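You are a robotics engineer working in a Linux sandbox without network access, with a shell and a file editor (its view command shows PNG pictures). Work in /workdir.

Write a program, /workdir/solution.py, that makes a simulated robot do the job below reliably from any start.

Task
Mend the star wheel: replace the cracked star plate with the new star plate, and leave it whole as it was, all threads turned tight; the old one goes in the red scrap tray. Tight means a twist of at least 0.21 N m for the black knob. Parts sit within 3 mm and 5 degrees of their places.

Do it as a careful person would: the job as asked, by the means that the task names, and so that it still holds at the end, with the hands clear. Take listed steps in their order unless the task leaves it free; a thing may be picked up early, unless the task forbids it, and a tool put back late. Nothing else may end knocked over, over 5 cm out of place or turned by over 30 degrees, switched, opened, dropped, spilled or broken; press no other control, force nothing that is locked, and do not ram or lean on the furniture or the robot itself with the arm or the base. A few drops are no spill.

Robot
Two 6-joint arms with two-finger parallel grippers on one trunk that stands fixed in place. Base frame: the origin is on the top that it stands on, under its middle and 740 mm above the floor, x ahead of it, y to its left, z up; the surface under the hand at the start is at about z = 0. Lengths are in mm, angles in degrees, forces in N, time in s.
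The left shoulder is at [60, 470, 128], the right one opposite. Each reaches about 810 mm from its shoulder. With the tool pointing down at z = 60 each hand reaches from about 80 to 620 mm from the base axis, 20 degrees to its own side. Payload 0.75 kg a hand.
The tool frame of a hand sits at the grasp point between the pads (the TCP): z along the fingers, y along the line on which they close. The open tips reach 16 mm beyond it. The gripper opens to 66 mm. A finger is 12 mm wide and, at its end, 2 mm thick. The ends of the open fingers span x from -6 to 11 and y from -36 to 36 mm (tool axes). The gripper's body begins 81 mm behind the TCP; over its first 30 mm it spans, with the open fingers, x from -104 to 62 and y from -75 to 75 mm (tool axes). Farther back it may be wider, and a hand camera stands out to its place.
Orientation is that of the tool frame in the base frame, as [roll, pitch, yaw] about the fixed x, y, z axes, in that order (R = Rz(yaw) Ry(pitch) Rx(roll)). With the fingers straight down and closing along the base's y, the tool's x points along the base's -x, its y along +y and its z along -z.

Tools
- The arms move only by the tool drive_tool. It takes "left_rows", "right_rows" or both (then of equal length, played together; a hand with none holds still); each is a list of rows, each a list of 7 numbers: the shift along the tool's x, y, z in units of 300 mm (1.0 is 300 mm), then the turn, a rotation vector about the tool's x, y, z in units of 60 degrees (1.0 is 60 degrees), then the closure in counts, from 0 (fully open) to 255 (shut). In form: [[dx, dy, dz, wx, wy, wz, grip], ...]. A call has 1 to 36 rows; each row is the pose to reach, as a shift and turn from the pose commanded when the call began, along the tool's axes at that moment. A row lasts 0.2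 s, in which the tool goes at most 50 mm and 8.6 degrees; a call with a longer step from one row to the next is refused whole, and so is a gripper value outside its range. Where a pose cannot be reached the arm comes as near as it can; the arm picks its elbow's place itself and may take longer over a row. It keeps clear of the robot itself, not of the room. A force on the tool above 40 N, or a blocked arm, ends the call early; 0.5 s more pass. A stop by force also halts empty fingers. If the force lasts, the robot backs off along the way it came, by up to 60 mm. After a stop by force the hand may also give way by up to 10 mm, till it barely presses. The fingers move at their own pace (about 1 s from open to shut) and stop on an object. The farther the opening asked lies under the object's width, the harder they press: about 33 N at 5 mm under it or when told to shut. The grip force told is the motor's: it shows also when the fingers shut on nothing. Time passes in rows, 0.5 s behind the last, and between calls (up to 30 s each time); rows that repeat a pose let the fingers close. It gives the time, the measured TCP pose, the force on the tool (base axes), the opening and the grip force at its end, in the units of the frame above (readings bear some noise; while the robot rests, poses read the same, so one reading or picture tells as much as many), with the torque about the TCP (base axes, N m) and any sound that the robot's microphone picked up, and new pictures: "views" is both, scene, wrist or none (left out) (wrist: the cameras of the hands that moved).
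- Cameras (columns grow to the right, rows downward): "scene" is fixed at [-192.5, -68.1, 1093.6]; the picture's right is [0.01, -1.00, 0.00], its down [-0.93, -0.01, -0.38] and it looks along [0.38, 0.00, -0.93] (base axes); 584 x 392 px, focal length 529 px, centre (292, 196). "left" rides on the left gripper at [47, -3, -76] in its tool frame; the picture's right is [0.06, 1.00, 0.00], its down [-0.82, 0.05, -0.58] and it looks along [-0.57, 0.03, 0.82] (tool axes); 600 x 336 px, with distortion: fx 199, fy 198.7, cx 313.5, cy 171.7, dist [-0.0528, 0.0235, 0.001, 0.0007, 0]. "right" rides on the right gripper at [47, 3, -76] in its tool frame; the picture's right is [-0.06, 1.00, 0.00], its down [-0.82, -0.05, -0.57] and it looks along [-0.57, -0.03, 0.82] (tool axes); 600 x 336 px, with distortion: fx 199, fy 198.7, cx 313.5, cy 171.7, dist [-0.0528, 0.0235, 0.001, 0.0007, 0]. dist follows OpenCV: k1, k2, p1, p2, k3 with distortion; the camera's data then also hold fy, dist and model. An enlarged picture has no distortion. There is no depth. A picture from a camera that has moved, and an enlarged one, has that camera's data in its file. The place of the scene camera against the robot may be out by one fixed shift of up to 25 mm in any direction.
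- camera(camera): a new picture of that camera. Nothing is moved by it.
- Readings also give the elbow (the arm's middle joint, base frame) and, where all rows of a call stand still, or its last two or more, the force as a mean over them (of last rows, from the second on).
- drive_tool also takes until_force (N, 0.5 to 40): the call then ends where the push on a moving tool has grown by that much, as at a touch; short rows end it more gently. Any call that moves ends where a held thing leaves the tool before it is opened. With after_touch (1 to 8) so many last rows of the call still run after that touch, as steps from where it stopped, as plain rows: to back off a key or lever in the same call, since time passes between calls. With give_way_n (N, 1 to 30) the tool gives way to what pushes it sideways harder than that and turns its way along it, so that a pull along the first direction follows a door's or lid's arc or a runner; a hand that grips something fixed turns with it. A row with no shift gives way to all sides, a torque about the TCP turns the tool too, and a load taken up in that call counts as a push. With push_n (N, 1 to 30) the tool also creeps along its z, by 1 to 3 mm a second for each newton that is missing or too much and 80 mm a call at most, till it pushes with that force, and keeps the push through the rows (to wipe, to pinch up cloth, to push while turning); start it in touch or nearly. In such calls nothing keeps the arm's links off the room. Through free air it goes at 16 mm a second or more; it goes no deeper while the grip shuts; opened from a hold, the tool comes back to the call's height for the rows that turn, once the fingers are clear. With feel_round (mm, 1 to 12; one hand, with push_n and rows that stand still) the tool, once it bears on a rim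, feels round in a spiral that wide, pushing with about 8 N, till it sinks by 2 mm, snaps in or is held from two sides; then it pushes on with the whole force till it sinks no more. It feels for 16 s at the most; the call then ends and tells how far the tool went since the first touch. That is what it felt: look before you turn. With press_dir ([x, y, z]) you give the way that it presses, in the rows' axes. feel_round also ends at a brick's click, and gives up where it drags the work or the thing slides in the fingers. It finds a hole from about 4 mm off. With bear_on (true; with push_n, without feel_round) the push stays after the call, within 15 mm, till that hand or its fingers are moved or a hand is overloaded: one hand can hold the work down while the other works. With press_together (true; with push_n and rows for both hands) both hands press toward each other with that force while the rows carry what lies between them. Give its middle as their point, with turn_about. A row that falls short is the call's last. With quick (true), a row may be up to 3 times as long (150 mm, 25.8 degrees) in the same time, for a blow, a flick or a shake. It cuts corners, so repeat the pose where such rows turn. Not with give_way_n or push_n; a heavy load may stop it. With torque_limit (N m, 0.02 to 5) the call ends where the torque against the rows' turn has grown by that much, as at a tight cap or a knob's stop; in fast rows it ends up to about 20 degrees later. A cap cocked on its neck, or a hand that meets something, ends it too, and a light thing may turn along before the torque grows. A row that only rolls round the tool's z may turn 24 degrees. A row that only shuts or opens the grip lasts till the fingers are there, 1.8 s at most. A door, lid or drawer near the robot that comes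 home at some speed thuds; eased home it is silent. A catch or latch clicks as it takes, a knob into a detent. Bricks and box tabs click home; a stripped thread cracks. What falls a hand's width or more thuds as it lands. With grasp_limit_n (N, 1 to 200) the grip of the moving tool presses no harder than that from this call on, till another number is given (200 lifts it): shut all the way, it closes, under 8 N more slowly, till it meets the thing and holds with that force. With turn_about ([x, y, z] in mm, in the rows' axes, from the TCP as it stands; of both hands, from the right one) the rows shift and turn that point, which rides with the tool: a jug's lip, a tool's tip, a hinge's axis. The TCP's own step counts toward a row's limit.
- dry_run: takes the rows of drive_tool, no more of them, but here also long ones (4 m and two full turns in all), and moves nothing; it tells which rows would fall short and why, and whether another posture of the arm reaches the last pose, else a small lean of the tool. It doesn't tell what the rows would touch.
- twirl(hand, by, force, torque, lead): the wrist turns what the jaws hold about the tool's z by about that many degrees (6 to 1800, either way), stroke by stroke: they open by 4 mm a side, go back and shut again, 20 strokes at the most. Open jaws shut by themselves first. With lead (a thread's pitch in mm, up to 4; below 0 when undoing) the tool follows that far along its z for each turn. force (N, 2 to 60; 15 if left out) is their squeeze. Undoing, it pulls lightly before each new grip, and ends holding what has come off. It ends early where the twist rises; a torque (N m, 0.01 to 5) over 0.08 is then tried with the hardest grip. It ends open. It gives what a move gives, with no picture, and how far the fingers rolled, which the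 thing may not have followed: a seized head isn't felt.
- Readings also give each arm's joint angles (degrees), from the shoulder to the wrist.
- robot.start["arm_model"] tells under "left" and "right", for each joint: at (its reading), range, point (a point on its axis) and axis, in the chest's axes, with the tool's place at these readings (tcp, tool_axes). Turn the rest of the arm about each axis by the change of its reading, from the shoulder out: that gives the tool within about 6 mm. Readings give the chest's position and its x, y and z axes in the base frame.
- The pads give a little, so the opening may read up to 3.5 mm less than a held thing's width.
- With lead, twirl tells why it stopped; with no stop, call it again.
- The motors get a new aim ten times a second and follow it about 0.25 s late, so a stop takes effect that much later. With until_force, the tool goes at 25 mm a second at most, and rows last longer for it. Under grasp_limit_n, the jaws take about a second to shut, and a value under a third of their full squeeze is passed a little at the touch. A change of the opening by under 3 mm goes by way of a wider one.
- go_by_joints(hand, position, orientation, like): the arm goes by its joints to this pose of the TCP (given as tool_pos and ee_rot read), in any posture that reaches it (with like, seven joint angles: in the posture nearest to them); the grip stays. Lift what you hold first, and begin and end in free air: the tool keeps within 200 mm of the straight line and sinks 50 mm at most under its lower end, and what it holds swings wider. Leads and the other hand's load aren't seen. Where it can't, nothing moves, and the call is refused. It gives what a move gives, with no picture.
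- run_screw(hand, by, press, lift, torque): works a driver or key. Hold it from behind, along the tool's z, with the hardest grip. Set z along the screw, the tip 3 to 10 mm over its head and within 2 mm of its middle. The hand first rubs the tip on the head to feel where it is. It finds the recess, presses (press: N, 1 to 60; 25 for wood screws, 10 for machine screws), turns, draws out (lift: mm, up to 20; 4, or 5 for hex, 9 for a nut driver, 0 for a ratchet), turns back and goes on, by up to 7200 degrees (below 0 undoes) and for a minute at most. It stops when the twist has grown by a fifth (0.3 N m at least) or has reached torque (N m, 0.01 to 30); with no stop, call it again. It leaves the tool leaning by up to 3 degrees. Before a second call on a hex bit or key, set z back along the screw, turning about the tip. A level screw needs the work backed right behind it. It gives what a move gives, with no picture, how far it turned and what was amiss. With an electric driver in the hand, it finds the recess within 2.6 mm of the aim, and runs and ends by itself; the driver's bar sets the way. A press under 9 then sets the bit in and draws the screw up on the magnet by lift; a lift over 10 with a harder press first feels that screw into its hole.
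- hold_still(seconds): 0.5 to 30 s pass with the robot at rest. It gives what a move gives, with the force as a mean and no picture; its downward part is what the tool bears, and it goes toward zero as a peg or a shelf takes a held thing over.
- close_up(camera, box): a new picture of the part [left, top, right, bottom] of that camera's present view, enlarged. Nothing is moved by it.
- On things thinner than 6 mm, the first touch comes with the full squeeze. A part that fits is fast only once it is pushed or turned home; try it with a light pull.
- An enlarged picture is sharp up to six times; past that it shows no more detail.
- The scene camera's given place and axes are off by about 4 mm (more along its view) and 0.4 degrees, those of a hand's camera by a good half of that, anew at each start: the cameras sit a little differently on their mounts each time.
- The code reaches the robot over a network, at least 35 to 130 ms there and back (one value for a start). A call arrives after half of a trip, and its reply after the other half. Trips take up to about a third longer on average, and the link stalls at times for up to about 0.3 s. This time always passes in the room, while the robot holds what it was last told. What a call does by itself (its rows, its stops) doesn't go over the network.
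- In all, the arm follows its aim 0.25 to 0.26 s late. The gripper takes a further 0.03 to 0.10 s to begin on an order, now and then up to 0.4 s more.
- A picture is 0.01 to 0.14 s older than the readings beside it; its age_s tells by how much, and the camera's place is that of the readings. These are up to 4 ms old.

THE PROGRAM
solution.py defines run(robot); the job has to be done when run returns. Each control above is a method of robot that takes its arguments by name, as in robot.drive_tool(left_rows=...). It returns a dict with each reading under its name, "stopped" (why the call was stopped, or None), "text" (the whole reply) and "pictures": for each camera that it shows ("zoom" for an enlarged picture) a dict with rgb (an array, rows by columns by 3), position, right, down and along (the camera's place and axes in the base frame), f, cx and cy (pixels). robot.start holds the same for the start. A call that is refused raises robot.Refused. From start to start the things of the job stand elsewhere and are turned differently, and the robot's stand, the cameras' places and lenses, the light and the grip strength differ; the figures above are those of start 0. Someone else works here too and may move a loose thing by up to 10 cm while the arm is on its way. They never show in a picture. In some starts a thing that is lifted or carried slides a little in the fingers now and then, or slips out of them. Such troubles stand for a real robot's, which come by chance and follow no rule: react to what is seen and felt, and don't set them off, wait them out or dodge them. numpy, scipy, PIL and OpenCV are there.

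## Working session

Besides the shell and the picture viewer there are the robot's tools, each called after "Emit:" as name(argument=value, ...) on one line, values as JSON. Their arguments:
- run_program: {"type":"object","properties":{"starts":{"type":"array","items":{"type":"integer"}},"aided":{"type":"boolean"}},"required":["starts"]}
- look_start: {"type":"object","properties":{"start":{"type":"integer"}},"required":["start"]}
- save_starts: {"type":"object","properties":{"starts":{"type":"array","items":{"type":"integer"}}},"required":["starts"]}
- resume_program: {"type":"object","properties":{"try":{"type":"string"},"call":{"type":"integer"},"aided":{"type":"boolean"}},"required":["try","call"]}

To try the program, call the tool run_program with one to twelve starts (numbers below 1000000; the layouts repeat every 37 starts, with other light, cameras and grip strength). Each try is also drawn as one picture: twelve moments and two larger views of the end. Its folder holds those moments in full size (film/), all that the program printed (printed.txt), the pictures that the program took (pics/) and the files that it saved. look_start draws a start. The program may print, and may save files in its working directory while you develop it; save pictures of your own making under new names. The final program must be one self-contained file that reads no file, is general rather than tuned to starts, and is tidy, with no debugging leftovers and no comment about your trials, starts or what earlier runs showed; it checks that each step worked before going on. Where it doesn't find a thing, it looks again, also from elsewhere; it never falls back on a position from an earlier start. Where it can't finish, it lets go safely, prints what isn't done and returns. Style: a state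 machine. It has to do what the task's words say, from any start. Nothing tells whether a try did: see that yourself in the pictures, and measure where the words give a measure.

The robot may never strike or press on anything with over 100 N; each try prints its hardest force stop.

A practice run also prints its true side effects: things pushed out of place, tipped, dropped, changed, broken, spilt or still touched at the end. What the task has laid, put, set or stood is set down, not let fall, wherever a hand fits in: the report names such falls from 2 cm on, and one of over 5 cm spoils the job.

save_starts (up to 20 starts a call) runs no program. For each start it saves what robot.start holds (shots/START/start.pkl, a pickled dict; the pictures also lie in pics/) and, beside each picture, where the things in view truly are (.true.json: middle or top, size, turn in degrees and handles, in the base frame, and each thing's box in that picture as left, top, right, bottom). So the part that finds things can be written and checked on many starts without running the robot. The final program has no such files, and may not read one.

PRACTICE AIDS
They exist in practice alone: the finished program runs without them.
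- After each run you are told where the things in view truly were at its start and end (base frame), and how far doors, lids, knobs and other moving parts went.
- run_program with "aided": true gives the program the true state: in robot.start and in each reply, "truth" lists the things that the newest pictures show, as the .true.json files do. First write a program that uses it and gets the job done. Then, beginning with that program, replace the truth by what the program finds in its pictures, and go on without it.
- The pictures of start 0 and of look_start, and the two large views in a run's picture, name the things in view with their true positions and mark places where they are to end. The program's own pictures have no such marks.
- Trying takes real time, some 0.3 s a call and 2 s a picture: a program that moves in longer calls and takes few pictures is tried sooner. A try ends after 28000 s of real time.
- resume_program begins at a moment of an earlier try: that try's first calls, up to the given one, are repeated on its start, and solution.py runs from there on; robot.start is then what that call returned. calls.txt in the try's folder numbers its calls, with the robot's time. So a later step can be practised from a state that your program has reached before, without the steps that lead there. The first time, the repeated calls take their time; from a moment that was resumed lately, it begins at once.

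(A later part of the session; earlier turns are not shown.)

Emit:
run_program(starts=[222,223,224,225,226,227,228,229,230,231,232,233])

```text
start 222: the program ran to its end; ended at 1386 s after 997 calls; force stops 0; side effects: none; picture: runs/042_start222/film.png
truly, at the start (base frame, mm): new star plate middle [247.0, 314.0, 29.0], turned -41.0 degrees; blue star plate middle [175.0, 50.0, 97.0], turned -90.0 degrees; black knob middle [211.0, 50.0, 113.0], turned -90.0 degrees; black knob middle [157.0, 81.0, 113.0], turned -90.0 degrees; black knob middle [157.0, 19.0, 113.0], turned -90.0 degrees; cracked star plate middle [175.0, 50.0, 55.0], turned -90.0 degrees; red scrap tray top [205.0, -240.0, 4.0], turned 180.0 degrees; star wheel leaflet middle [495.0, 7.0, 133.0], turned -91.0 degrees; plate stand middle [247.0, 314.0, 12.0], turned -61.0 degrees; red scrap tray middle [205.0, -240.0, 14.0], turned -90.0 degrees
truly, at the end (base frame, mm): new star plate middle [174.0, 50.0, 55.0], turned -90.0 degrees; blue star plate middle [175.0, 50.0, 97.0], turned -90.0 degrees; black knob middle [211.0, 50.0, 113.0], turned -38.0 degrees; black knob middle [157.0, 81.0, 113.0], turned 4.0 degrees; black knob middle [157.0, 19.0, 113.0], turned 0.0 degrees; cracked star plate middle [208.0, -239.0, 9.0], turned -90.0 degrees; red scrap tray top [205.0, -240.0, 4.0], turned 180.0 degrees; plate stand middle [247.0, 314.0, 12.0], turned -61.0 degrees; red scrap tray middle [205.0, -240.0, 14.0], turned -90.0 degrees; masking tape middle [535.0, -450.0, 13.0], turned -90.0 degrees
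The star wheel is mended, and the cracked plate is in the scrap tray.

start 223: the program ran to its end; ended at 1289 s after 919 calls; force stops 0; side effects: none; picture: runs/042_start223/film.png
truly, at the start (base frame, mm): new star plate middle [226.0, 215.0, 29.0], turned -92.0 degrees; blue star plate middle [175.0, 50.0, 97.0], turned -90.0 degrees; black knob middle [211.0, 50.0, 113.0], turned -90.0 degrees; black knob middle [157.0, 81.0, 113.0], turned -90.0 degrees; black knob middle [157.0, 19.0, 113.0], turned -90.0 degrees; cracked star plate middle [175.0, 50.0, 55.0], turned -90.0 degrees; red scrap tray top [205.0, -240.0, 4.0], turned 180.0 degrees; plate stand middle [226.0, 215.0, 12.0], turned -112.0 degrees; star wheel leaflet middle [483.0, 72.0, 133.0], turned -84.0 degrees; red scrap tray middle [205.0, -240.0, 14.0], turned -90.0 degrees
truly, at the end (base frame, mm): new star plate middle [175.0, 49.0, 55.0], turned -90.0 degrees; blue star plate middle [175.0, 49.0, 97.0], turned -90.0 degrees; black knob middle [211.0, 50.0, 113.0], turned -2.0 degrees; black knob middle [157.0, 81.0, 113.0], turned -7.0 degrees; black knob middle [157.0, 19.0, 113.0], turned -7.0 degrees; cracked star plate middle [205.0, -235.0, 9.0], turned -90.0 degrees; red scrap tray top [205.0, -240.0, 4.0], turned 180.0 degrees; red scrap tray middle [205.0, -240.0, 14.0], turned -90.0 degrees; masking tape middle [535.0, -450.0, 13.0], turned -90.0 degrees; plate stand middle [226.0, 215.0, 12.0], turned -112.0 degrees
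Looking for the spacer.
The star wheel is mended, and the cracked plate is in the scrap tray.

start 224: the program ran to its end; ended at 1345 s after 918 calls; force stops 0; side effects: none; picture: runs/042_start224/film.png
truly, at the start (base frame, mm): new star plate middle [141.0, 220.0, 29.0], turned -88.0 degrees; blue star plate middle [175.0, 50.0, 97.0], turned -90.0 degrees; black knob middle [211.0, 50.0, 113.0], turned -90.0 degrees; black knob middle [157.0, 81.0, 113.0], turned -90.0 degrees; black knob middle [157.0, 19.0, 113.0], turned -90.0 degrees; cracked star plate middle [175.0, 50.0, 55.0], turned -90.0 degrees; red scrap tray top [205.0, -240.0, 4.0], turned 180.0 degrees; star wheel leaflet middle [454.0, -41.0, 133.0], turned -86.0 degrees; plate stand middle [141.0, 220.0, 12.0], turned -108.0 degrees; red scrap tray middle [205.0, -240.0, 14.0], turned -90.0 degrees; paper towel roll middle [535.0, 580.0, 115.0], turned -90.0 degrees
truly, at the end (base frame, mm): new star plate middle [175.0, 50.0, 55.0], turned -90.0 degrees; blue star plate middle [175.0, 50.0, 97.0], turned -89.0 degrees; black knob middle [211.0, 50.0, 113.0], turned 4.0 degrees; black knob middle [157.0, 81.0, 113.0], turned -5.0 degrees; black knob middle [157.0, 19.0, 113.0], turned -10.0 degrees; cracked star plate middle [204.0, -235.0, 9.0], turned -89.0 degrees; red scrap tray top [205.0, -240.0, 4.0], turned 180.0 degrees; paper towel roll middle [535.0, 580.0, 115.0], turned -90.0 degrees; masking tape middle [535.0, -450.0, 13.0], turned -90.0 degrees; red scrap tray middle [205.0, -240.0, 14.0], turned -90.0 degrees; plate stand middle [141.0, 220.0, 12.0], turned -108.0 degrees
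The star wheel is mended, and the cracked plate is in the scrap tray.

start 225: the program ran to its end; ended at 1343 s after 976 calls; force stops 0; side effects: none; picture: runs/042_start225/film.png
truly, at the start (base frame, mm): new star plate middle [236.0, 200.0, 29.0], turned -107.0 degrees; blue star plate middle [175.0, 50.0, 97.0], turned -90.0 degrees; black knob middle [211.0, 50.0, 113.0], turned -90.0 degrees; black knob middle [157.0, 81.0, 113.0], turned -90.0 degrees; black knob middle [157.0, 19.0, 113.0], turned -90.0 degrees; cracked star plate middle [175.0, 50.0, 55.0], turned -90.0 degrees; red scrap tray top [205.0, -240.0, 4.0], turned 180.0 degrees; star wheel leaflet middle [498.0, 137.0, 133.0], turned -93.0 degrees; plate stand middle [236.0, 200.0, 12.0], turned -127.0 degrees; red scrap tray middle [205.0, -240.0, 14.0], turned -90.0 degrees
truly, at the end (base frame, mm): new star plate middle [176.0, 49.0, 55.0], turned -90.0 degrees; blue star plate middle [175.0, 49.0, 97.0], turned -90.0 degrees; black knob middle [211.0, 50.0, 113.0], turned -2.0 degrees; black knob middle [157.0, 81.0, 113.0], turned -10.0 degrees; black knob middle [157.0, 19.0, 113.0], turned -11.0 degrees; cracked star plate middle [207.0, -241.0, 9.0], turned -89.0 degrees; red scrap tray top [205.0, -240.0, 4.0], turned 180.0 degrees; red scrap tray middle [205.0, -240.0, 14.0], turned -90.0 degrees; masking tape middle [535.0, -450.0, 13.0], turned -90.0 degrees; plate stand middle [236.0, 200.0, 12.0], turned -127.0 degrees; star wheel leaflet middle [498.0, 137.0, 133.0], turned -93.0 degrees
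The star wheel is mended, and the cracked plate is in the scrap tray.

start 226: the program ran to its end; ended at 1365 s after 962 calls; force stops 0; side effects: none; picture: runs/042_start226/film.png
truly, at the start (base frame, mm): new star plate middle [205.0, 241.0, 29.0], turned -47.0 degrees; blue star plate middle [175.0, 50.0, 97.0], turned -90.0 degrees; black knob middle [211.0, 50.0, 113.0], turned -90.0 degrees; black knob middle [157.0, 81.0, 113.0], turned -90.0 degrees; black knob middle [157.0, 19.0, 113.0], turned -90.0 degrees; cracked star plate middle [175.0, 50.0, 55.0], turned -90.0 degrees; red scrap tray top [205.0, -240.0, 4.0], turned 180.0 degrees; star wheel leaflet middle [481.0, -47.0, 133.0], turned -91.0 degrees; plate stand middle [205.0, 241.0, 12.0], turned -67.0 degrees; red scrap tray middle [205.0, -240.0, 14.0], turned -90.0 degrees; paper towel roll middle [535.0, 580.0, 115.0], turned -90.0 degrees
truly, at the end (base frame, mm): new star plate middle [175.0, 51.0, 55.0], turned -90.0 degrees; blue star plate middle [175.0, 49.0, 97.0], turned -90.0 degrees; black knob middle [211.0, 50.0, 113.0], turned -4.0 degrees; black knob middle [157.0, 81.0, 113.0], turned -141.0 degrees; black knob middle [157.0, 19.0, 113.0], turned -5.0 degrees; cracked star plate middle [207.0, -240.0, 9.0], turned -150.0 degrees; red scrap tray top [205.0, -240.0, 4.0], turned 180.0 degrees; masking tape middle [535.0, -450.0, 13.0], turned -90.0 degrees; plate stand middle [205.0, 241.0, 12.0], turned -67.0 degrees; red scrap tray middle [205.0, -240.0, 14.0], turned -90.0 degrees
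The star wheel is mended, and the cracked plate is in the scrap tray.

start 227: the program ran to its end; ended at 1344 s after 909 calls; force stops 0; side effects: none; picture: runs/042_start227/film.png
truly, at the start (base frame, mm): new star plate middle [166.0, 215.0, 29.0], turned -95.0 degrees; blue star plate middle [175.0, 50.0, 97.0], turned -90.0 degrees; black knob middle [211.0, 50.0, 113.0], turned -90.0 degrees; black knob middle [157.0, 81.0, 113.0], turned -90.0 degrees; black knob middle [157.0, 19.0, 113.0], turned -90.0 degrees; cracked star plate middle [175.0, 50.0, 55.0], turned -90.0 degrees; red scrap tray top [205.0, -240.0, 4.0], turned 180.0 degrees; star wheel leaflet middle [488.0, 74.0, 133.0], turned -87.0 degrees; plate stand middle [166.0, 215.0, 12.0], turned -115.0 degrees; red scrap tray middle [205.0, -240.0, 14.0], turned -90.0 degrees
truly, at the end (base frame, mm): new star plate middle [176.0, 50.0, 55.0], turned -90.0 degrees; blue star plate middle [175.0, 50.0, 97.0], turned -90.0 degrees; black knob middle [211.0, 50.0, 113.0], turned -2.0 degrees; black knob middle [157.0, 81.0, 113.0], turned -6.0 degrees; black knob middle [157.0, 19.0, 113.0], turned -9.0 degrees; cracked star plate middle [204.0, -238.0, 9.0], turned -149.0 degrees; red scrap tray top [205.0, -240.0, 4.0], turned 180.0 degrees; paper towel roll middle [535.0, 580.0, 115.0], turned -90.0 degrees; masking tape middle [535.0, -450.0, 13.0], turned -90.0 degrees; red scrap tray middle [205.0, -240.0, 14.0], turned -90.0 degrees; plate stand middle [166.0, 215.0, 12.0], turned -115.0 degrees
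Looking for the spacer.
The star wheel is mended, and the cracked plate is in the scrap tray.

start 228: the program ran to its end; ended at 1283 s after 918 calls; force stops 0; side effects: none; picture: runs/042_start228/film.png
truly, at the start (base frame, mm): new star plate middle [254.0, 282.0, 29.0], turned -94.0 degrees; blue star plate middle [175.0, 50.0, 97.0], turned -90.0 degrees; black knob middle [211.0, 50.0, 113.0], turned -90.0 degrees; black knob middle [157.0, 81.0, 113.0], turned -90.0 degrees; black knob middle [157.0, 19.0, 113.0], turned -90.0 degrees; cracked star plate middle [175.0, 50.0, 55.0], turned -90.0 degrees; red scrap tray top [205.0, -240.0, 4.0], turned 180.0 degrees; star wheel leaflet middle [446.0, -50.0, 133.0], turned -94.0 degrees; plate stand middle [254.0, 282.0, 12.0], turned -114.0 degrees; red scrap tray middle [205.0, -240.0, 14.0], turned -90.0 degrees
truly, at the end (base frame, mm): new star plate middle [176.0, 50.0, 55.0], turned -90.0 degrees; blue star plate middle [176.0, 50.0, 97.0], turned -90.0 degrees; black knob middle [211.0, 50.0, 113.0], turned -31.0 degrees; black knob middle [157.0, 81.0, 113.0], turned -8.0 degrees; black knob middle [157.0, 19.0, 113.0], turned -16.0 degrees; cracked star plate middle [203.0, -239.0, 9.0], turned -90.0 degrees; red scrap tray top [205.0, -240.0, 4.0], turned 180.0 degrees; plate stand middle [254.0, 282.0, 12.0], turned -114.0 degrees; paper towel roll middle [535.0, 580.0, 115.0], turned -90.0 degrees; red scrap tray middle [205.0, -240.0, 14.0], turned -90.0 degrees; masking tape middle [535.0, -450.0, 13.0], turned -90.0 degrees
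The star wheel is mended, and the cracked plate is in the scrap tray.

start 229: the program ran to its end; ended at 1394 s after 998 calls; force stops 0; side effects: none; picture: runs/042_start229/film.png
truly, at the start (base frame, mm): new star plate middle [109.0, 277.0, 29.0], turned -83.0 degrees; blue star plate middle [175.0, 50.0, 97.0], turned -90.0 degrees; black knob middle [211.0, 50.0, 113.0], turned -90.0 degrees; black knob middle [157.0, 81.0, 113.0], turned -90.0 degrees; black knob middle [157.0, 19.0, 113.0], turned -90.0 degrees; cracked star plate middle [175.0, 50.0, 55.0], turned -90.0 degrees; red scrap tray top [205.0, -240.0, 4.0], turned 180.0 degrees; star wheel leaflet middle [425.0, 113.0, 133.0], turned -83.0 degrees; red scrap tray middle [205.0, -240.0, 14.0], turned -90.0 degrees; plate stand middle [109.0, 277.0, 12.0], turned -103.0 degrees; paper towel roll middle [535.0, 580.0, 115.0], turned -90.0 degrees
truly, at the end (base frame, mm): new star plate middle [175.0, 49.0, 55.0], turned 30.0 degrees; blue star plate middle [174.0, 50.0, 97.0], turned -90.0 degrees; black knob middle [211.0, 50.0, 113.0], turned 16.0 degrees; black knob middle [157.0, 81.0, 113.0], turned -11.0 degrees; black knob middle [157.0, 19.0, 113.0], turned 0.0 degrees; cracked star plate middle [204.0, -242.0, 9.0], turned -90.0 degrees; red scrap tray top [205.0, -240.0, 4.0], turned 180.0 degrees; paper towel roll middle [535.0, 580.0, 115.0], turned -90.0 degrees; red scrap tray middle [205.0, -240.0, 14.0], turned -90.0 degrees; plate stand middle [109.0, 277.0, 12.0], turned -103.0 degrees; masking tape middle [535.0, -450.0, 13.0], turned -90.0 degrees; star wheel leaflet middle [425.0, 113.0, 133.0], turned -83.0 degrees
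Setback: stopped in row 11 (right hand): the held thing left the tool; the commanded pose is now the measured one.
Looking for the cracked plate.
Setback: stopped in row 4 (left hand): the force on the tool changed by as much as was asked; the commanded pose now lies on the row's line, as far along as the tool got.
Setback: stopped in row 4 (left hand): the force on the tool changed by as much as was asked; the commanded pose now lies on the row's line, as far along as the tool got.
The star wheel is mended, and the cracked plate is in the scrap tray.

start 230: the program ran to its end; ended at 1371 s after 930 calls; force stops 0; side effects: none; picture: runs/042_start230/film.png
truly, at the start (base frame, mm): new star plate middle [225.0, 303.0, 29.0], turned -49.0 degrees; blue star plate middle [175.0, 50.0, 97.0], turned -90.0 degrees; black knob middle [211.0, 50.0, 113.0], turned -90.0 degrees; black knob middle [157.0, 81.0, 113.0], turned -90.0 degrees; black knob middle [157.0, 19.0, 113.0], turned -90.0 degrees; cracked star plate middle [175.0, 50.0, 55.0], turned -90.0 degrees; red scrap tray top [205.0, -240.0, 4.0], turned 180.0 degrees; star wheel leaflet middle [469.0, 102.0, 133.0], turned -87.0 degrees; plate stand middle [225.0, 303.0, 12.0], turned -69.0 degrees; red scrap tray middle [205.0, -240.0, 14.0], turned -90.0 degrees; paper towel roll middle [535.0, 580.0, 115.0], turned -90.0 degrees
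truly, at the end (base frame, mm): new star plate middle [175.0, 49.0, 55.0], turned -90.0 degrees; blue star plate middle [176.0, 50.0, 97.0], turned -90.0 degrees; black knob middle [211.0, 50.0, 113.0], turned -10.0 degrees; black knob middle [157.0, 81.0, 113.0], turned -9.0 degrees; black knob middle [157.0, 19.0, 113.0], turned -14.0 degrees; cracked star plate middle [208.0, -240.0, 9.0], turned -90.0 degrees; red scrap tray top [205.0, -240.0, 4.0], turned 180.0 degrees; plate stand middle [225.0, 303.0, 12.0], turned -69.0 degrees; paper towel roll middle [535.0, 580.0, 115.0], turned -90.0 degrees; red scrap tray middle [205.0, -240.0, 14.0], turned -90.0 degrees; masking tape middle [535.0, -450.0, 13.0], turned -90.0 degrees; star wheel leaflet middle [469.0, 102.0, 133.0], turned -87.0 degrees
Setback: stopped in row 30 (left hand): the held thing left the tool; the commanded pose is now the measured one.
Looking for the knob.
Looking for the knob.
The star wheel is mended, and the cracked plate is in the scrap tray.

start 231: the program ran to its end; ended at 1395 s after 956 calls; force stops 0; side effects: none; picture: runs/042_start231/film.png
truly, at the start (base frame, mm): new star plate middle [190.0, 224.0, 29.0], turned -42.0 degrees; blue star plate middle [175.0, 50.0, 97.0], turned -90.0 degrees; black knob middle [211.0, 50.0, 113.0], turned -90.0 degrees; black knob middle [157.0, 81.0, 113.0], turned -90.0 degrees; black knob middle [157.0, 19.0, 113.0], turned -90.0 degrees; cracked star plate middle [175.0, 50.0, 55.0], turned -90.0 degrees; red scrap tray top [205.0, -240.0, 4.0], turned 180.0 degrees; star wheel leaflet middle [469.0, -1.0, 133.0], turned -99.0 degrees; plate stand middle [190.0, 224.0, 12.0], turned -62.0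 degrees; red scrap tray middle [205.0, -240.0, 14.0], turned -90.0 degrees; paper towel roll middle [535.0, 580.0, 115.0], turned -90.0 degrees
truly, at the end (base frame, mm): new star plate middle [176.0, 49.0, 55.0], turned -90.0 degrees; blue star plate middle [176.0, 49.0, 97.0], turned -90.0 degrees; black knob middle [211.0, 50.0, 113.0], turned -29.0 degrees; black knob middle [157.0, 81.0, 113.0], turned -5.0 degrees; black knob middle [157.0, 19.0, 113.0], turned -5.0 degrees; cracked star plate middle [205.0, -242.0, 9.0], turned -90.0 degrees; red scrap tray top [205.0, -240.0, 4.0], turned 180.0 degrees; paper towel roll middle [535.0, 580.0, 115.0], turned -90.0 degrees; red scrap tray middle [205.0, -240.0, 14.0], turned -90.0 degrees; masking tape middle [535.0, -450.0, 13.0], turned -90.0 degrees; plate stand middle [190.0, 224.0, 12.0], turned -62.0 degrees
The star wheel is mended, and the cracked plate is in the scrap tray.

start 232: the program ran to its end; ended at 1370 s after 936 calls; force stops 0; side effects: none; picture: runs/042_start232/film.png
truly, at the start (base frame, mm): new star plate middle [29.0, 248.0, 29.0], turned -52.0 degrees; blue star plate middle [125.0, 100.0, 97.0], turned -90.0 degrees; black knob middle [161.0, 100.0, 113.0], turned -90.0 degrees; black knob middle [107.0, 131.0, 113.0], turned -90.0 degrees; black knob middle [107.0, 69.0, 113.0], turned -90.0 degrees; cracked star plate middle [125.0, 100.0, 55.0], turned -90.0 degrees; red scrap tray top [155.0, -190.0, 4.0], turned -180.0 degrees; masking tape middle [485.0, -400.0, 13.0], turned -90.0 degrees; plate stand middle [29.0, 248.0, 12.0], turned -72.0 degrees; parts bin middle [445.0, -770.0, 63.0], turned -90.0 degrees; red scrap tray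 middle [155.0, -190.0, 14.0], turned -90.0 degrees; paper towel roll middle [485.0, 630.0, 115.0], turned -90.0 degrees
truly, at the end (base frame, mm): new star plate middle [125.0, 99.0, 55.0], turned 30.0 degrees; blue star plate middle [125.0, 99.0, 97.0], turned -90.0 degrees; black knob middle [161.0, 100.0, 113.0], turned -6.0 degrees; black knob middle [107.0, 131.0, 113.0], turned -18.0 degrees; black knob middle [107.0, 69.0, 113.0], turned -21.0 degrees; cracked star plate middle [155.0, -188.0, 9.0], turned -135.0 degrees; red scrap tray top [155.0, -190.0, 4.0], turned -180.0 degrees; paper towel roll middle [485.0, 630.0, 115.0], turned -90.0 degrees; masking tape middle [485.0, -400.0, 13.0], turned -90.0 degrees; red scrap tray middle [155.0, -190.0, 14.0], turned -90.0 degrees; parts bin middle [445.0, -770.0, 63.0], turned -90.0 degrees; plate stand middle [29.0, 248.0, 12.0], turned -72.0 degrees
The star wheel is mended, and the cracked plate is in the scrap tray.

start 233: the program ran to its end; ended at 1323 s after 933 calls; force stops 0; side effects: none; picture: runs/042_start233/film.png
truly, at the start (base frame, mm): new star plate middle [121.0, 266.0, 29.0], turned -50.0 degrees; blue star plate middle [175.0, 50.0, 97.0], turned -90.0 degrees; black knob middle [211.0, 50.0, 113.0], turned -90.0 degrees; black knob middle [157.0, 81.0, 113.0], turned -90.0 degrees; black knob middle [157.0, 19.0, 113.0], turned -90.0 degrees; cracked star plate middle [175.0, 50.0, 55.0], turned -90.0 degrees; red scrap tray top [205.0, -240.0, 4.0], turned -180.0 degrees; plate stand middle [121.0, 266.0, 12.0], turned -70.0 degrees; star wheel leaflet middle [434.0, -8.0, 133.0], turned -93.0 degrees; masking tape middle [535.0, -450.0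, 13.0], turned -90.0 degrees; red scrap tray middle [205.0, -240.0, 14.0], turned -90.0 degrees
truly, at the end (base frame, mm): new star plate middle [175.0, 50.0, 55.0], turned 30.0 degrees; blue star plate middle [175.0, 49.0, 97.0], turned -90.0 degrees; black knob middle [211.0, 50.0, 113.0], turned -28.0 degrees; black knob middle [157.0, 81.0, 113.0], turned -36.0 degrees; black knob middle [157.0, 19.0, 113.0], turned -5.0 degrees; cracked star plate middle [204.0, -235.0, 9.0], turned -89.0 degrees; red scrap tray top [205.0, -240.0, 4.0], turned -180.0 degrees; paper towel roll middle [535.0, 580.0, 115.0], turned -90.0 degrees; red scrap tray middle [205.0, -240.0, 14.0], turned -90.0 degrees; masking tape middle [535.0, -450.0, 13.0], turned -90.0 degrees; plate stand middle [121.0, 266.0, 12.0], turned -70.0 degrees
Setback: stopped in row 5 (left hand): the force on the tool changed by as much as was asked; the commanded pose now lies on the row's line, as far along as the tool got.
Looking for the spacer.
The star wheel is mended, and the cracked plate is in the scrap tray.
```

```bash
cd /workdir; md5sum solution.py
```

```text
f548647af16836d402fd020657a03f32  solution.py
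```

Emit:
run_program(starts=[1011,1012,1013,1015,1016,1018,1020,1022,1026,1028,1032,36])

```text
start 1011: the program ran to its end; ended at 1395 s after 991 calls; force stops 0; side effects: none; picture: runs/043_start1011/film.png
truly, at the start (base frame, mm): new star plate middle [231.0, 347.0, 29.0], turned -42.0 degrees; blue star plate middle [175.0, 50.0, 97.0], turned -90.0 degrees; black knob middle [211.0, 50.0, 113.0], turned -90.0 degrees; black knob middle [157.0, 81.0, 113.0], turned -90.0 degrees; black knob middle [157.0, 19.0, 113.0], turned -90.0 degrees; cracked star plate middle [175.0, 50.0, 55.0], turned -90.0 degrees; red scrap tray top [205.0, -240.0, 4.0], turned 180.0 degrees; star wheel leaflet middle [485.0, 161.0, 133.0], turned -84.0 degrees; red scrap tray middle [205.0, -240.0, 14.0], turned -90.0 degrees; plate stand middle [231.0, 347.0, 12.0], turned -62.0 degrees; paper towel roll middle [535.0, 580.0, 115.0], turned -90.0 degrees
truly, at the end (base frame, mm): new star plate middle [174.0, 50.0, 55.0], turned 150.0 degrees; blue star plate middle [175.0, 49.0, 97.0], turned -90.0 degrees; black knob middle [211.0, 50.0, 113.0], turned 17.0 degrees; black knob middle [157.0, 81.0, 113.0], turned 5.0 degrees; black knob middle [157.0, 19.0, 113.0], turned -7.0 degrees; cracked star plate middle [208.0, -242.0, 9.0], turned -89.0 degrees; red scrap tray top [205.0, -240.0, 4.0], turned 180.0 degrees; plate stand middle [231.0, 347.0, 12.0], turned -62.0 degrees; paper towel roll middle [535.0, 580.0, 115.0], turned -90.0 degrees; red scrap tray middle [205.0, -240.0, 14.0], turned -90.0 degrees; masking tape middle [535.0, -450.0, 13.0], turned -90.0 degrees; star wheel leaflet middle [485.0, 161.0, 133.0], turned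 -84.0 degrees
The star wheel is mended, and the cracked plate is in the scrap tray.

start 1012: the program ran to its end; ended at 1282 s after 907 calls; force stops 0; side effects: none; picture: runs/043_start1012/film.png
truly, at the start (base frame, mm): new star plate middle [253.0, 343.0, 29.0], turned -37.0 degrees; blue star plate middle [175.0, 50.0, 97.0], turned -90.0 degrees; black knob middle [211.0, 50.0, 113.0], turned -90.0 degrees; black knob middle [157.0, 81.0, 113.0], turned -90.0 degrees; black knob middle [157.0, 19.0, 113.0], turned -90.0 degrees; cracked star plate middle [175.0, 50.0, 55.0], turned -90.0 degrees; red scrap tray top [205.0, -240.0, 4.0], turned -180.0 degrees; star wheel leaflet middle [504.0, 13.0, 133.0], turned -87.0 degrees; plate stand middle [253.0, 343.0, 12.0], turned -57.0 degrees; red scrap tray middle [205.0, -240.0, 14.0], turned -90.0 degrees
truly, at the end (base frame, mm): new star plate middle [175.0, 49.0, 55.0], turned -90.0 degrees; blue star plate middle [175.0, 50.0, 97.0], turned -90.0 degrees; black knob middle [211.0, 50.0, 113.0], turned 1.0 degrees; black knob middle [157.0, 81.0, 113.0], turned -6.0 degrees; black knob middle [157.0, 19.0, 113.0], turned -10.0 degrees; cracked star plate middle [208.0, -239.0, 9.0], turned -90.0 degrees; red scrap tray top [205.0, -240.0, 4.0], turned -180.0 degrees; plate stand middle [253.0, 343.0, 12.0], turned -57.0 degrees; paper towel roll middle [535.0, 580.0, 115.0], turned -90.0 degrees; red scrap tray middle [205.0, -240.0, 14.0], turned -90.0 degrees; masking tape middle [535.0, -450.0, 13.0], turned -90.0 degrees
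The star wheel is mended, and the cracked plate is in the scrap tray.

start 1013: the program ran to its end; ended at 1316 s after 950 calls; force stops 0; side effects: none; picture: runs/043_start1013/film.png
truly, at the start (base frame, mm): new star plate middle [253.0, 204.0, 29.0], turned -40.0 degrees; blue star plate middle [175.0, 50.0, 97.0], turned -90.0 degrees; black knob middle [211.0, 50.0, 113.0], turned -90.0 degrees; black knob middle [157.0, 81.0, 113.0], turned -90.0 degrees; black knob middle [157.0, 19.0, 113.0], turned -90.0 degrees; cracked star plate middle [175.0, 50.0, 55.0], turned -90.0 degrees; red scrap tray top [205.0, -240.0, 4.0], turned 180.0 degrees; plate stand middle [253.0, 204.0, 12.0], turned -60.0 degrees; star wheel leaflet middle [516.0, 73.0, 133.0], turned -89.0 degrees; red scrap tray middle [205.0, -240.0, 14.0], turned -90.0 degrees; paper towel roll middle [535.0, 580.0, 115.0], turned -90.0 degrees
truly, at the end (base frame, mm): new star plate middle [175.0, 50.0, 55.0], turned -90.0 degrees; blue star plate middle [175.0, 50.0, 97.0], turned -90.0 degrees; black knob middle [211.0, 50.0, 113.0], turned 2.0 degrees; black knob middle [157.0, 81.0, 113.0], turned 4.0 degrees; black knob middle [157.0, 19.0, 113.0], turned -13.0 degrees; cracked star plate middle [206.0, -240.0, 9.0], turned -91.0 degrees; red scrap tray top [205.0, -240.0, 4.0], turned 180.0 degrees; paper towel roll middle [535.0, 580.0, 115.0], turned -90.0 degrees; red scrap tray middle [205.0, -240.0, 14.0], turned -90.0 degrees; masking tape middle [535.0, -450.0, 13.0], turned -90.0 degrees; plate stand middle [253.0, 204.0, 12.0], turned -60.0 degrees
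Looking for the knob.
The star wheel is mended, and the cracked plate is in the scrap tray.

start 1015: the program ran to its end; ended at 1324 s after 929 calls; force stops 0; side effects: none; picture: runs/043_start1015/film.png
truly, at the start (base frame, mm): new star plate middle [199.0, 287.0, 29.0], turned -46.0 degrees; blue star plate middle [175.0, 50.0, 97.0], turned -90.0 degrees; black knob middle [211.0, 50.0, 113.0], turned -90.0 degrees; black knob middle [157.0, 81.0, 113.0], turned -90.0 degrees; black knob middle [157.0, 19.0, 113.0], turned -90.0 degrees; cracked star plate middle [175.0, 50.0, 55.0], turned -90.0 degrees; red scrap tray top [205.0, -240.0, 4.0], turned 180.0 degrees; star wheel leaflet middle [489.0, 92.0, 133.0], turned -85.0 degrees; plate stand middle [199.0, 287.0, 12.0], turned -66.0 degrees; red scrap tray middle [205.0, -240.0, 14.0], turned -90.0 degrees; paper towel roll middle [535.0, 580.0, 115.0], turned -90.0 degrees
truly, at the end (base frame, mm): new star plate middle [176.0, 49.0, 55.0], turned -90.0 degrees; blue star plate middle [175.0, 51.0, 97.0], turned -90.0 degrees; black knob middle [211.0, 50.0, 113.0], turned 3.0 degrees; black knob middle [157.0, 81.0, 113.0], turned -7.0 degrees; black knob middle [157.0, 19.0, 113.0], turned -5.0 degrees; cracked star plate middle [204.0, -240.0, 9.0], turned -91.0 degrees; red scrap tray top [205.0, -240.0, 4.0], turned 180.0 degrees; plate stand middle [199.0, 287.0, 12.0], turned -66.0 degrees; red scrap tray middle [205.0, -240.0, 14.0], turned -90.0 degrees; masking tape middle [535.0, -450.0, 13.0], turned -90.0 degrees
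The star wheel is mended, and the cracked plate is in the scrap tray.

start 1016: the program ran to its end; ended at 1437 s after 955 calls; force stops 0; side effects: none; picture: runs/043_start1016/film.png
truly, at the start (base frame, mm): new star plate middle [181.0, 219.0, 29.0], turned -106.0 degrees; blue star plate middle [175.0, 50.0, 97.0], turned -90.0 degrees; black knob middle [211.0, 50.0, 113.0], turned -90.0 degrees; black knob middle [157.0, 81.0, 113.0], turned -90.0 degrees; black knob middle [157.0, 19.0, 113.0], turned -90.0 degrees; cracked star plate middle [175.0, 50.0, 55.0], turned -90.0 degrees; red scrap tray top [205.0, -240.0, 4.0], turned 180.0 degrees; star wheel leaflet middle [438.0, 113.0, 133.0], turned -81.0 degrees; plate stand middle [181.0, 219.0, 12.0], turned -126.0 degrees; red scrap tray middle [205.0, -240.0, 14.0], turned -90.0 degrees
truly, at the end (base frame, mm): new star plate middle [175.0, 50.0, 55.0], turned -90.0 degrees; blue star plate middle [175.0, 51.0, 97.0], turned -90.0 degrees; black knob middle [211.0, 50.0, 113.0], turned 2.0 degrees; black knob middle [157.0, 81.0, 113.0], turned -3.0 degrees; black knob middle [157.0, 19.0, 113.0], turned -11.0 degrees; cracked star plate middle [205.0, -239.0, 9.0], turned -150.0 degrees; red scrap tray top [205.0, -240.0, 4.0], turned 180.0 degrees; red scrap tray middle [205.0, -240.0, 14.0], turned -90.0 degrees; masking tape middle [535.0, -450.0, 13.0], turned -90.0 degrees; plate stand middle [181.0, 219.0, 12.0], turned -126.0 degrees; star wheel leaflet middle [438.0, 113.0, 133.0], turned -81.0 degrees
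Setback: stopped in row 4 (left hand): the force on the tool changed by as much as was asked; the commanded pose now lies on the row's line, as far along as the tool got.
Looking for the spacer.
The star wheel is mended, and the cracked plate is in the scrap tray.

start 1018: the program ran to its end; ended at 1281 s after 914 calls; force stops 1, the hardest at 40 N; side effects: none; picture: runs/043_start1018/film.png
truly, at the start (base frame, mm): new star plate middle [226.0, 247.0, 29.0], turned -73.0 degrees; blue star plate middle [175.0, 100.0, 97.0], turned -90.0 degrees; black knob middle [211.0, 100.0, 113.0], turned -90.0 degrees; black knob middle [157.0, 131.0, 113.0], turned -90.0 degrees; black knob middle [157.0, 69.0, 113.0], turned -90.0 degrees; cracked star plate middle [175.0, 100.0, 55.0], turned -90.0 degrees; red scrap tray top [205.0, -190.0, 4.0], turned -180.0 degrees; plate stand middle [226.0, 247.0, 12.0], turned -93.0 degrees; star wheel leaflet middle [481.0, 204.0, 133.0], turned -97.0 degrees; masking tape middle [535.0, -400.0, 13.0], turned -90.0 degrees; red scrap tray middle [205.0, -190.0, 14.0], turned -90.0 degrees
truly, at the end (base frame, mm): new star plate middle [175.0, 99.0, 55.0], turned -90.0 degrees; blue star plate middle [176.0, 100.0, 97.0], turned -90.0 degrees; black knob middle [211.0, 100.0, 113.0], turned 7.0 degrees; black knob middle [157.0, 131.0, 113.0], turned 2.0 degrees; black knob middle [157.0, 69.0, 113.0], turned -9.0 degrees; cracked star plate middle [204.0, -186.0, 9.0], turned -90.0 degrees; red scrap tray top [205.0, -190.0, 4.0], turned 180.0 degrees; paper towel roll middle [535.0, 630.0, 115.0], turned -90.0 degrees; plate stand middle [226.0, 247.0, 12.0], turned -93.0 degrees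; masking tape middle [535.0, -400.0, 13.0], turned -90.0 degrees; star wheel leaflet middle [481.0, 204.0, 133.0], turned -97.0 degrees; red scrap tray middle [205.0, -190.0, 14.0], turned -90.0 degrees; parts bin middle [495.0, -770.0, 63.0], turned -90.0 degrees
Setback: stopped in row 1 (left hand): the force on the tool passed its limit at 40 N (the readings are from after the stop); the commanded pose is now the measured one.
Looking for the knob.
The star wheel is mended, and the cracked plate is in the scrap tray.

start 1020: the program ran to its end; ended at 1449 s after 1049 calls; force stops 0; side effects: none; picture: runs/043_start1020/film.png
truly, at the start (base frame, mm): new star plate middle [60.0, 258.0, 29.0], turned -108.0 degrees; blue star plate middle [125.0, 100.0, 97.0], turned -90.0 degrees; black knob middle [161.0, 100.0, 113.0], turned -90.0 degrees; black knob middle [107.0, 131.0, 113.0], turned -90.0 degrees; black knob middle [107.0, 69.0, 113.0], turned -90.0 degrees; cracked star plate middle [125.0, 100.0, 55.0], turned -90.0 degrees; red scrap tray top [155.0, -190.0, 4.0], turned -180.0 degrees; paper towel roll middle [485.0, 630.0, 115.0], turned -90.0 degrees; masking tape middle [485.0, -400.0, 13.0], turned -90.0 degrees; star wheel leaflet middle [428.0, 70.0, 133.0], turned -87.0 degrees; parts bin middle [445.0, -770.0, 63.0], turned -90.0 degrees; plate stand middle [60.0, 258.0, 12.0], turned -128.0 degrees; red scrap tray middle [155.0, -190.0, 14.0], turned -90.0 degrees
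truly, at the end (base frame, mm): new star plate middle [125.0, 99.0, 55.0], turned 30.0 degrees; blue star plate middle [125.0, 99.0, 97.0], turned -90.0 degrees; black knob middle [161.0, 100.0, 113.0], turned -3.0 degrees; black knob middle [107.0, 131.0, 113.0], turned -16.0 degrees; black knob middle [107.0, 69.0, 113.0], turned -17.0 degrees; cracked star plate middle [152.0, -188.0, 9.0], turned -134.0 degrees; red scrap tray top [155.0, -190.0, 4.0], turned -180.0 degrees; paper towel roll middle [485.0, 630.0, 115.0], turned -90.0 degrees; masking tape middle [485.0, -400.0, 13.0], turned -90.0 degrees; plate stand middle [60.0, 258.0, 12.0], turned -128.0 degrees; red scrap tray middle [155.0, -190.0, 14.0], turned -90.0 degrees; parts bin middle [445.0, -770.0, 63.0], turned -90.0 degrees
Setback: the blue plate does not go onto the studs.
The star wheel is mended, and the cracked plate is in the scrap tray.

start 1022: the program ran to its end; ended at 1272 s after 907 calls; force stops 0; side effects: none; picture: runs/043_start1022/film.png
truly, at the start (base frame, mm): new star plate middle [190.0, 212.0, 29.0], turned -106.0 degrees; blue star plate middle [175.0, 50.0, 97.0], turned -90.0 degrees; black knob middle [211.0, 50.0, 113.0], turned -90.0 degrees; black knob middle [157.0, 81.0, 113.0], turned -90.0 degrees; black knob middle [157.0, 19.0, 113.0], turned -90.0 degrees; cracked star plate middle [175.0, 50.0, 55.0], turned -90.0 degrees; red scrap tray top [205.0, -240.0, 4.0], turned 180.0 degrees; star wheel leaflet middle [486.0, 126.0, 133.0], turned -85.0 degrees; plate stand middle [190.0, 212.0, 12.0], turned -126.0 degrees; red scrap tray middle [205.0, -240.0, 14.0], turned -90.0 degrees
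truly, at the end (base frame, mm): new star plate middle [175.0, 49.0, 55.0], turned -90.0 degrees; blue star plate middle [175.0, 50.0, 97.0], turned -90.0 degrees; black knob middle [211.0, 50.0, 113.0], turned -28.0 degrees; black knob middle [157.0, 81.0, 113.0], turned -42.0 degrees; black knob middle [157.0, 19.0, 113.0], turned -7.0 degrees; cracked star plate middle [206.0, -239.0, 9.0], turned -91.0 degrees; red scrap tray top [205.0, -240.0, 4.0], turned 180.0 degrees; paper towel roll middle [535.0, 580.0, 115.0], turned -90.0 degrees; red scrap tray middle [205.0, -240.0, 14.0], turned -90.0 degrees; masking tape middle [535.0, -450.0, 13.0], turned -90.0 degrees; plate stand middle [190.0, 212.0, 12.0], turned -126.0 degrees; star wheel leaflet middle [486.0, 126.0, 133.0], turned -85.0 degrees
The star wheel is mended, and the cracked plate is in the scrap tray.

start 1026: the program ran to its end; ended at 1455 s after 977 calls; force stops 0; side effects: none; picture: runs/043_start1026/film.png
truly, at the start (base frame, mm): new star plate middle [265.0, 196.0, 29.0], turned -84.0 degrees; blue star plate middle [175.0, 50.0, 97.0], turned -90.0 degrees; black knob middle [211.0, 50.0, 113.0], turned -90.0 degrees; black knob middle [157.0, 81.0, 113.0], turned -90.0 degrees; black knob middle [157.0, 19.0, 113.0], turned -90.0 degrees; cracked star plate middle [175.0, 50.0, 55.0], turned -90.0 degrees; red scrap tray top [205.0, -240.0, 4.0], turned 180.0 degrees; plate stand middle [265.0, 196.0, 12.0], turned -104.0 degrees; star wheel leaflet middle [481.0, 21.0, 133.0], turned -86.0 degrees; red scrap tray middle [205.0, -240.0, 14.0], turned -90.0 degrees
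truly, at the end (base frame, mm): new star plate middle [175.0, 49.0, 55.0], turned -90.0 degrees; blue star plate middle [176.0, 50.0, 97.0], turned -90.0 degrees; black knob middle [211.0, 50.0, 113.0], turned 1.0 degrees; black knob middle [157.0, 81.0, 113.0], turned -3.0 degrees; black knob middle [157.0, 19.0, 113.0], turned -9.0 degrees; cracked star plate middle [214.0, -240.0, 9.0], turned -91.0 degrees; red scrap tray top [205.0, -240.0, 4.0], turned 180.0 degrees; red scrap tray middle [205.0, -240.0, 14.0], turned -90.0 degrees; masking tape middle [535.0, -450.0, 13.0], turned -90.0 degrees; plate stand middle [265.0, 196.0, 12.0], turned -104.0 degrees
The star wheel is mended, and the cracked plate is in the scrap tray.

start 1028: the program ran to its end; ended at 1365 s after 958 calls; force stops 0; side effects: none; picture: runs/043_start1028/film.png
truly, at the start (base frame, mm): new star plate middle [169.0, 260.0, 29.0], turned -65.0 degrees; blue star plate middle [125.0, 100.0, 97.0], turned -90.0 degrees; black knob middle [161.0, 100.0, 113.0], turned -90.0 degrees; black knob middle [107.0, 131.0, 113.0], turned -90.0 degrees; black knob middle [107.0, 69.0, 113.0], turned -90.0 degrees; cracked star plate middle [125.0, 100.0, 55.0], turned -90.0 degrees; red scrap tray top [155.0, -190.0, 4.0], turned -180.0 degrees; plate stand middle [169.0, 260.0, 12.0], turned -85.0 degrees; masking tape middle [485.0, -400.0, 13.0], turned -90.0 degrees; star wheel leaflet middle [433.0, 85.0, 133.0], turned -84.0 degrees; paper towel roll middle [485.0, 630.0, 115.0], turned -90.0 degrees; parts bin middle [445.0, -770.0, 63.0], turned -90.0 degrees; red scrap tray middle [155.0, -190.0, 14.0], turned -90.0 degrees
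truly, at the end (base frame, mm): new star plate middle [125.0, 99.0, 55.0], turned -90.0 degrees; blue star plate middle [125.0, 100.0, 97.0], turned -90.0 degrees; black knob middle [161.0, 100.0, 113.0], turned -2.0 degrees; black knob middle [107.0, 131.0, 113.0], turned -27.0 degrees; black knob middle [107.0, 69.0, 113.0], turned -18.0 degrees; cracked star plate middle [156.0, -191.0, 9.0], turned -136.0 degrees; red scrap tray top [155.0, -190.0, 4.0], turned 180.0 degrees; paper towel roll middle [485.0, 630.0, 115.0], turned -90.0 degrees; masking tape middle [485.0, -400.0, 13.0], turned -90.0 degrees; plate stand middle [169.0, 260.0, 12.0], turned -85.0 degrees; red scrap tray middle [155.0, -190.0, 14.0], turned -90.0 degrees; parts bin middle [445.0, -770.0, 63.0], turned -90.0 degrees; star wheel leaflet middle [433.0, 85.0, 133.0], turned -84.0 degrees
Setback: stopped in row 3 (left hand): the force on the tool changed by as much as was asked; the commanded pose now lies on the row's line, as far along as the tool got.
Setback: stopped in row 4 (left hand): the force on the tool changed by as much as was asked; the commanded pose now lies on the row's line, as far along as the tool got.
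The star wheel is mended, and the cracked plate is in the scrap tray.

start 1032: the program ran to its end; ended at 1944 s after 1202 calls; force stops 0; side effects: none; picture: runs/043_start1032/film.png
truly, at the start (base frame, mm): new star plate middle [47.0, 277.0, 29.0], turned -88.0 degrees; blue star plate middle [125.0, 50.0, 97.0], turned -90.0 degrees; black knob middle [161.0, 50.0, 113.0], turned -90.0 degrees; black knob middle [107.0, 81.0, 113.0], turned -90.0 degrees; black knob middle [107.0, 19.0, 113.0], turned -90.0 degrees; cracked star plate middle [125.0, 50.0, 55.0], turned -90.0 degrees; red scrap tray top [155.0, -240.0, 4.0], turned -180.0 degrees; star wheel leaflet middle [395.0, 145.0, 133.0], turned -73.0 degrees; masking tape middle [485.0, -450.0, 13.0], turned -90.0 degrees; plate stand middle [47.0, 277.0, 12.0], turned -108.0 degrees; red scrap tray middle [155.0, -240.0, 14.0], turned -90.0 degrees; paper towel roll middle [485.0, 580.0, 115.0], turned -90.0 degrees
truly, at the end (base frame, mm): new star plate middle [126.0, 51.0, 55.0], turned -90.0 degrees; blue star plate middle [126.0, 49.0, 97.0], turned 30.0 degrees; black knob middle [161.0, 50.0, 113.0], turned -5.0 degrees; black knob middle [107.0, 81.0, 113.0], turned -13.0 degrees; black knob middle [107.0, 19.0, 113.0], turned -8.0 degrees; cracked star plate middle [153.0, -238.0, 9.0], turned -149.0 degrees; red scrap tray top [155.0, -240.0, 4.0], turned 180.0 degrees; masking tape middle [485.0, -450.0, 13.0], turned -90.0 degrees; red scrap tray middle [155.0, -240.0, 14.0], turned -90.0 degrees; plate stand middle [47.0, 277.0, 12.0], turned -108.0 degrees; star wheel leaflet middle [400.0, 140.0, 133.0], turned -74.0 degrees; parts bin middle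 [445.0, -820.0, 63.0], turned -90.0 degrees
Setback: stopped in row 5 (left hand): the force on the tool changed by as much as was asked; the commanded pose now lies on the row's line, as far along as the tool got.
Looking for the blue plate.
Setback: the hand fell short.
Looking for the blue plate.
Setback: stopped in row 4 (left hand): the held thing left the tool; the commanded pose is now the measured one.
Looking for the blue plate.
Setback: the hand fell short.
Looking for the blue plate.
Setback: stopped in row 5 (left hand): the held thing left the tool; the commanded pose is now the measured one.
Looking for the blue plate.
Setback: the hand fell short.
Looking for the blue plate.
Setback: stopped in row 4 (left hand): the held thing left the tool; the commanded pose is now the measured one.
Looking for the blue plate.
Setback: stopped in row 5 (left hand): the held thing left the tool; the commanded pose is now the measured one.
Looking for the blue plate.
Setback: stopped in row 5 (left hand): the held thing left the tool; the commanded pose is now the measured one.
Looking for the blue plate.
Setback: stopped in row 12 (left hand): the held thing left the tool; the commanded pose is now the measured one.
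Looking for the blue plate.
The star wheel is mended, and the cracked plate is in the scrap tray.

start 36: the program ran to its end; ended at 1351 s after 965 calls; force stops 0; side effects: none; picture: runs/043_start36/film.png
truly, at the start (base frame, mm): new star plate middle [206.0, 293.0, 29.0], turned -91.0 degrees; blue star plate middle [175.0, 50.0, 97.0], turned -90.0 degrees; black knob middle [211.0, 50.0, 113.0], turned -90.0 degrees; black knob middle [157.0, 81.0, 113.0], turned -90.0 degrees; black knob middle [157.0, 19.0, 113.0], turned -90.0 degrees; cracked star plate middle [175.0, 50.0, 55.0], turned -90.0 degrees; red scrap tray top [205.0, -240.0, 4.0], turned 180.0 degrees; star wheel leaflet middle [463.0, 64.0, 133.0], turned -93.0 degrees; plate stand middle [206.0, 293.0, 12.0], turned -111.0 degrees; red scrap tray middle [205.0, -240.0, 14.0], turned -90.0 degrees; paper towel roll middle [535.0, 580.0, 115.0], turned -90.0 degrees
truly, at the end (base frame, mm): new star plate middle [175.0, 49.0, 55.0], turned 150.0 degrees; blue star plate middle [175.0, 49.0, 97.0], turned -90.0 degrees; black knob middle [211.0, 50.0, 113.0], turned -35.0 degrees; black knob middle [157.0, 81.0, 113.0], turned 4.0 degrees; black knob middle [157.0, 19.0, 113.0], turned -11.0 degrees; cracked star plate middle [208.0, -238.0, 9.0], turned -90.0 degrees; red scrap tray top [205.0, -240.0, 4.0], turned 180.0 degrees; paper towel roll middle [535.0, 580.0, 115.0], turned -90.0 degrees; plate stand middle [206.0, 293.0, 12.0], turned -111.0 degrees; red scrap tray middle [205.0, -240.0, 14.0], turned -90.0 degrees; masking tape middle [535.0, -450.0, 13.0], turned -90.0 degrees
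The star wheel is mended, and the cracked plate is in the scrap tray.
```

```bash
cd /workdir && md5sum solution.py && wc -l solution.py && python3 -c "import ast;ast.parse(open('solution.py').read());print('parses')" && grep -nE "open\(|pickle|imwrite|\.save\(|truth" solution.py; echo ---; cat runs/043_start1032/printed.txt | head -80; echo ---; cat runs/043_start1018/printed.txt | head -60
```

```text
f548647af16836d402fd020657a03f32  solution.py
1797 solution.py
parses
---
Setback: stopped in row 5 (left hand): the force on the tool changed by as much as was asked; the commanded pose now lies on the row's line, as far along as the tool got.
Looking for the blue plate.
Setback: the hand fell short.
Looking for the blue plate.
Setback: stopped in row 4 (left hand): the held thing left the tool; the commanded pose is now the measured one.
Looking for the blue plate.
Setback: the hand fell short.
Looking for the blue plate.
Setback: stopped in row 5 (left hand): the held thing left the tool; the commanded pose is now the measured one.
Looking for the blue plate.
Setback: the hand fell short.
Looking for the blue plate.
Setback: stopped in row 4 (left hand): the held thing left the tool; the commanded pose is now the measured one.
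Looking for the blue plate.
Setback: stopped in row 5 (left hand): the held thing left the tool; the commanded pose is now the measured one.
Looking for the blue plate.
Setback: stopped in row 5 (left hand): the held thing left the tool; the commanded pose is now the measured one.
Looking for the blue plate.
Setback: stopped in row 12 (left hand): the held thing left the tool; the commanded pose is now the measured one.
Looking for the blue plate.
The star wheel is mended, and the cracked plate is in the scrap tray.
---
Setback: stopped in row 1 (left hand): the force on the tool passed its limit at 40 N (the readings are from after the stop); the commanded pose is now the measured one.
Looking for the knob.
The star wheel is mended, and the cracked plate is in the scrap tray.
```

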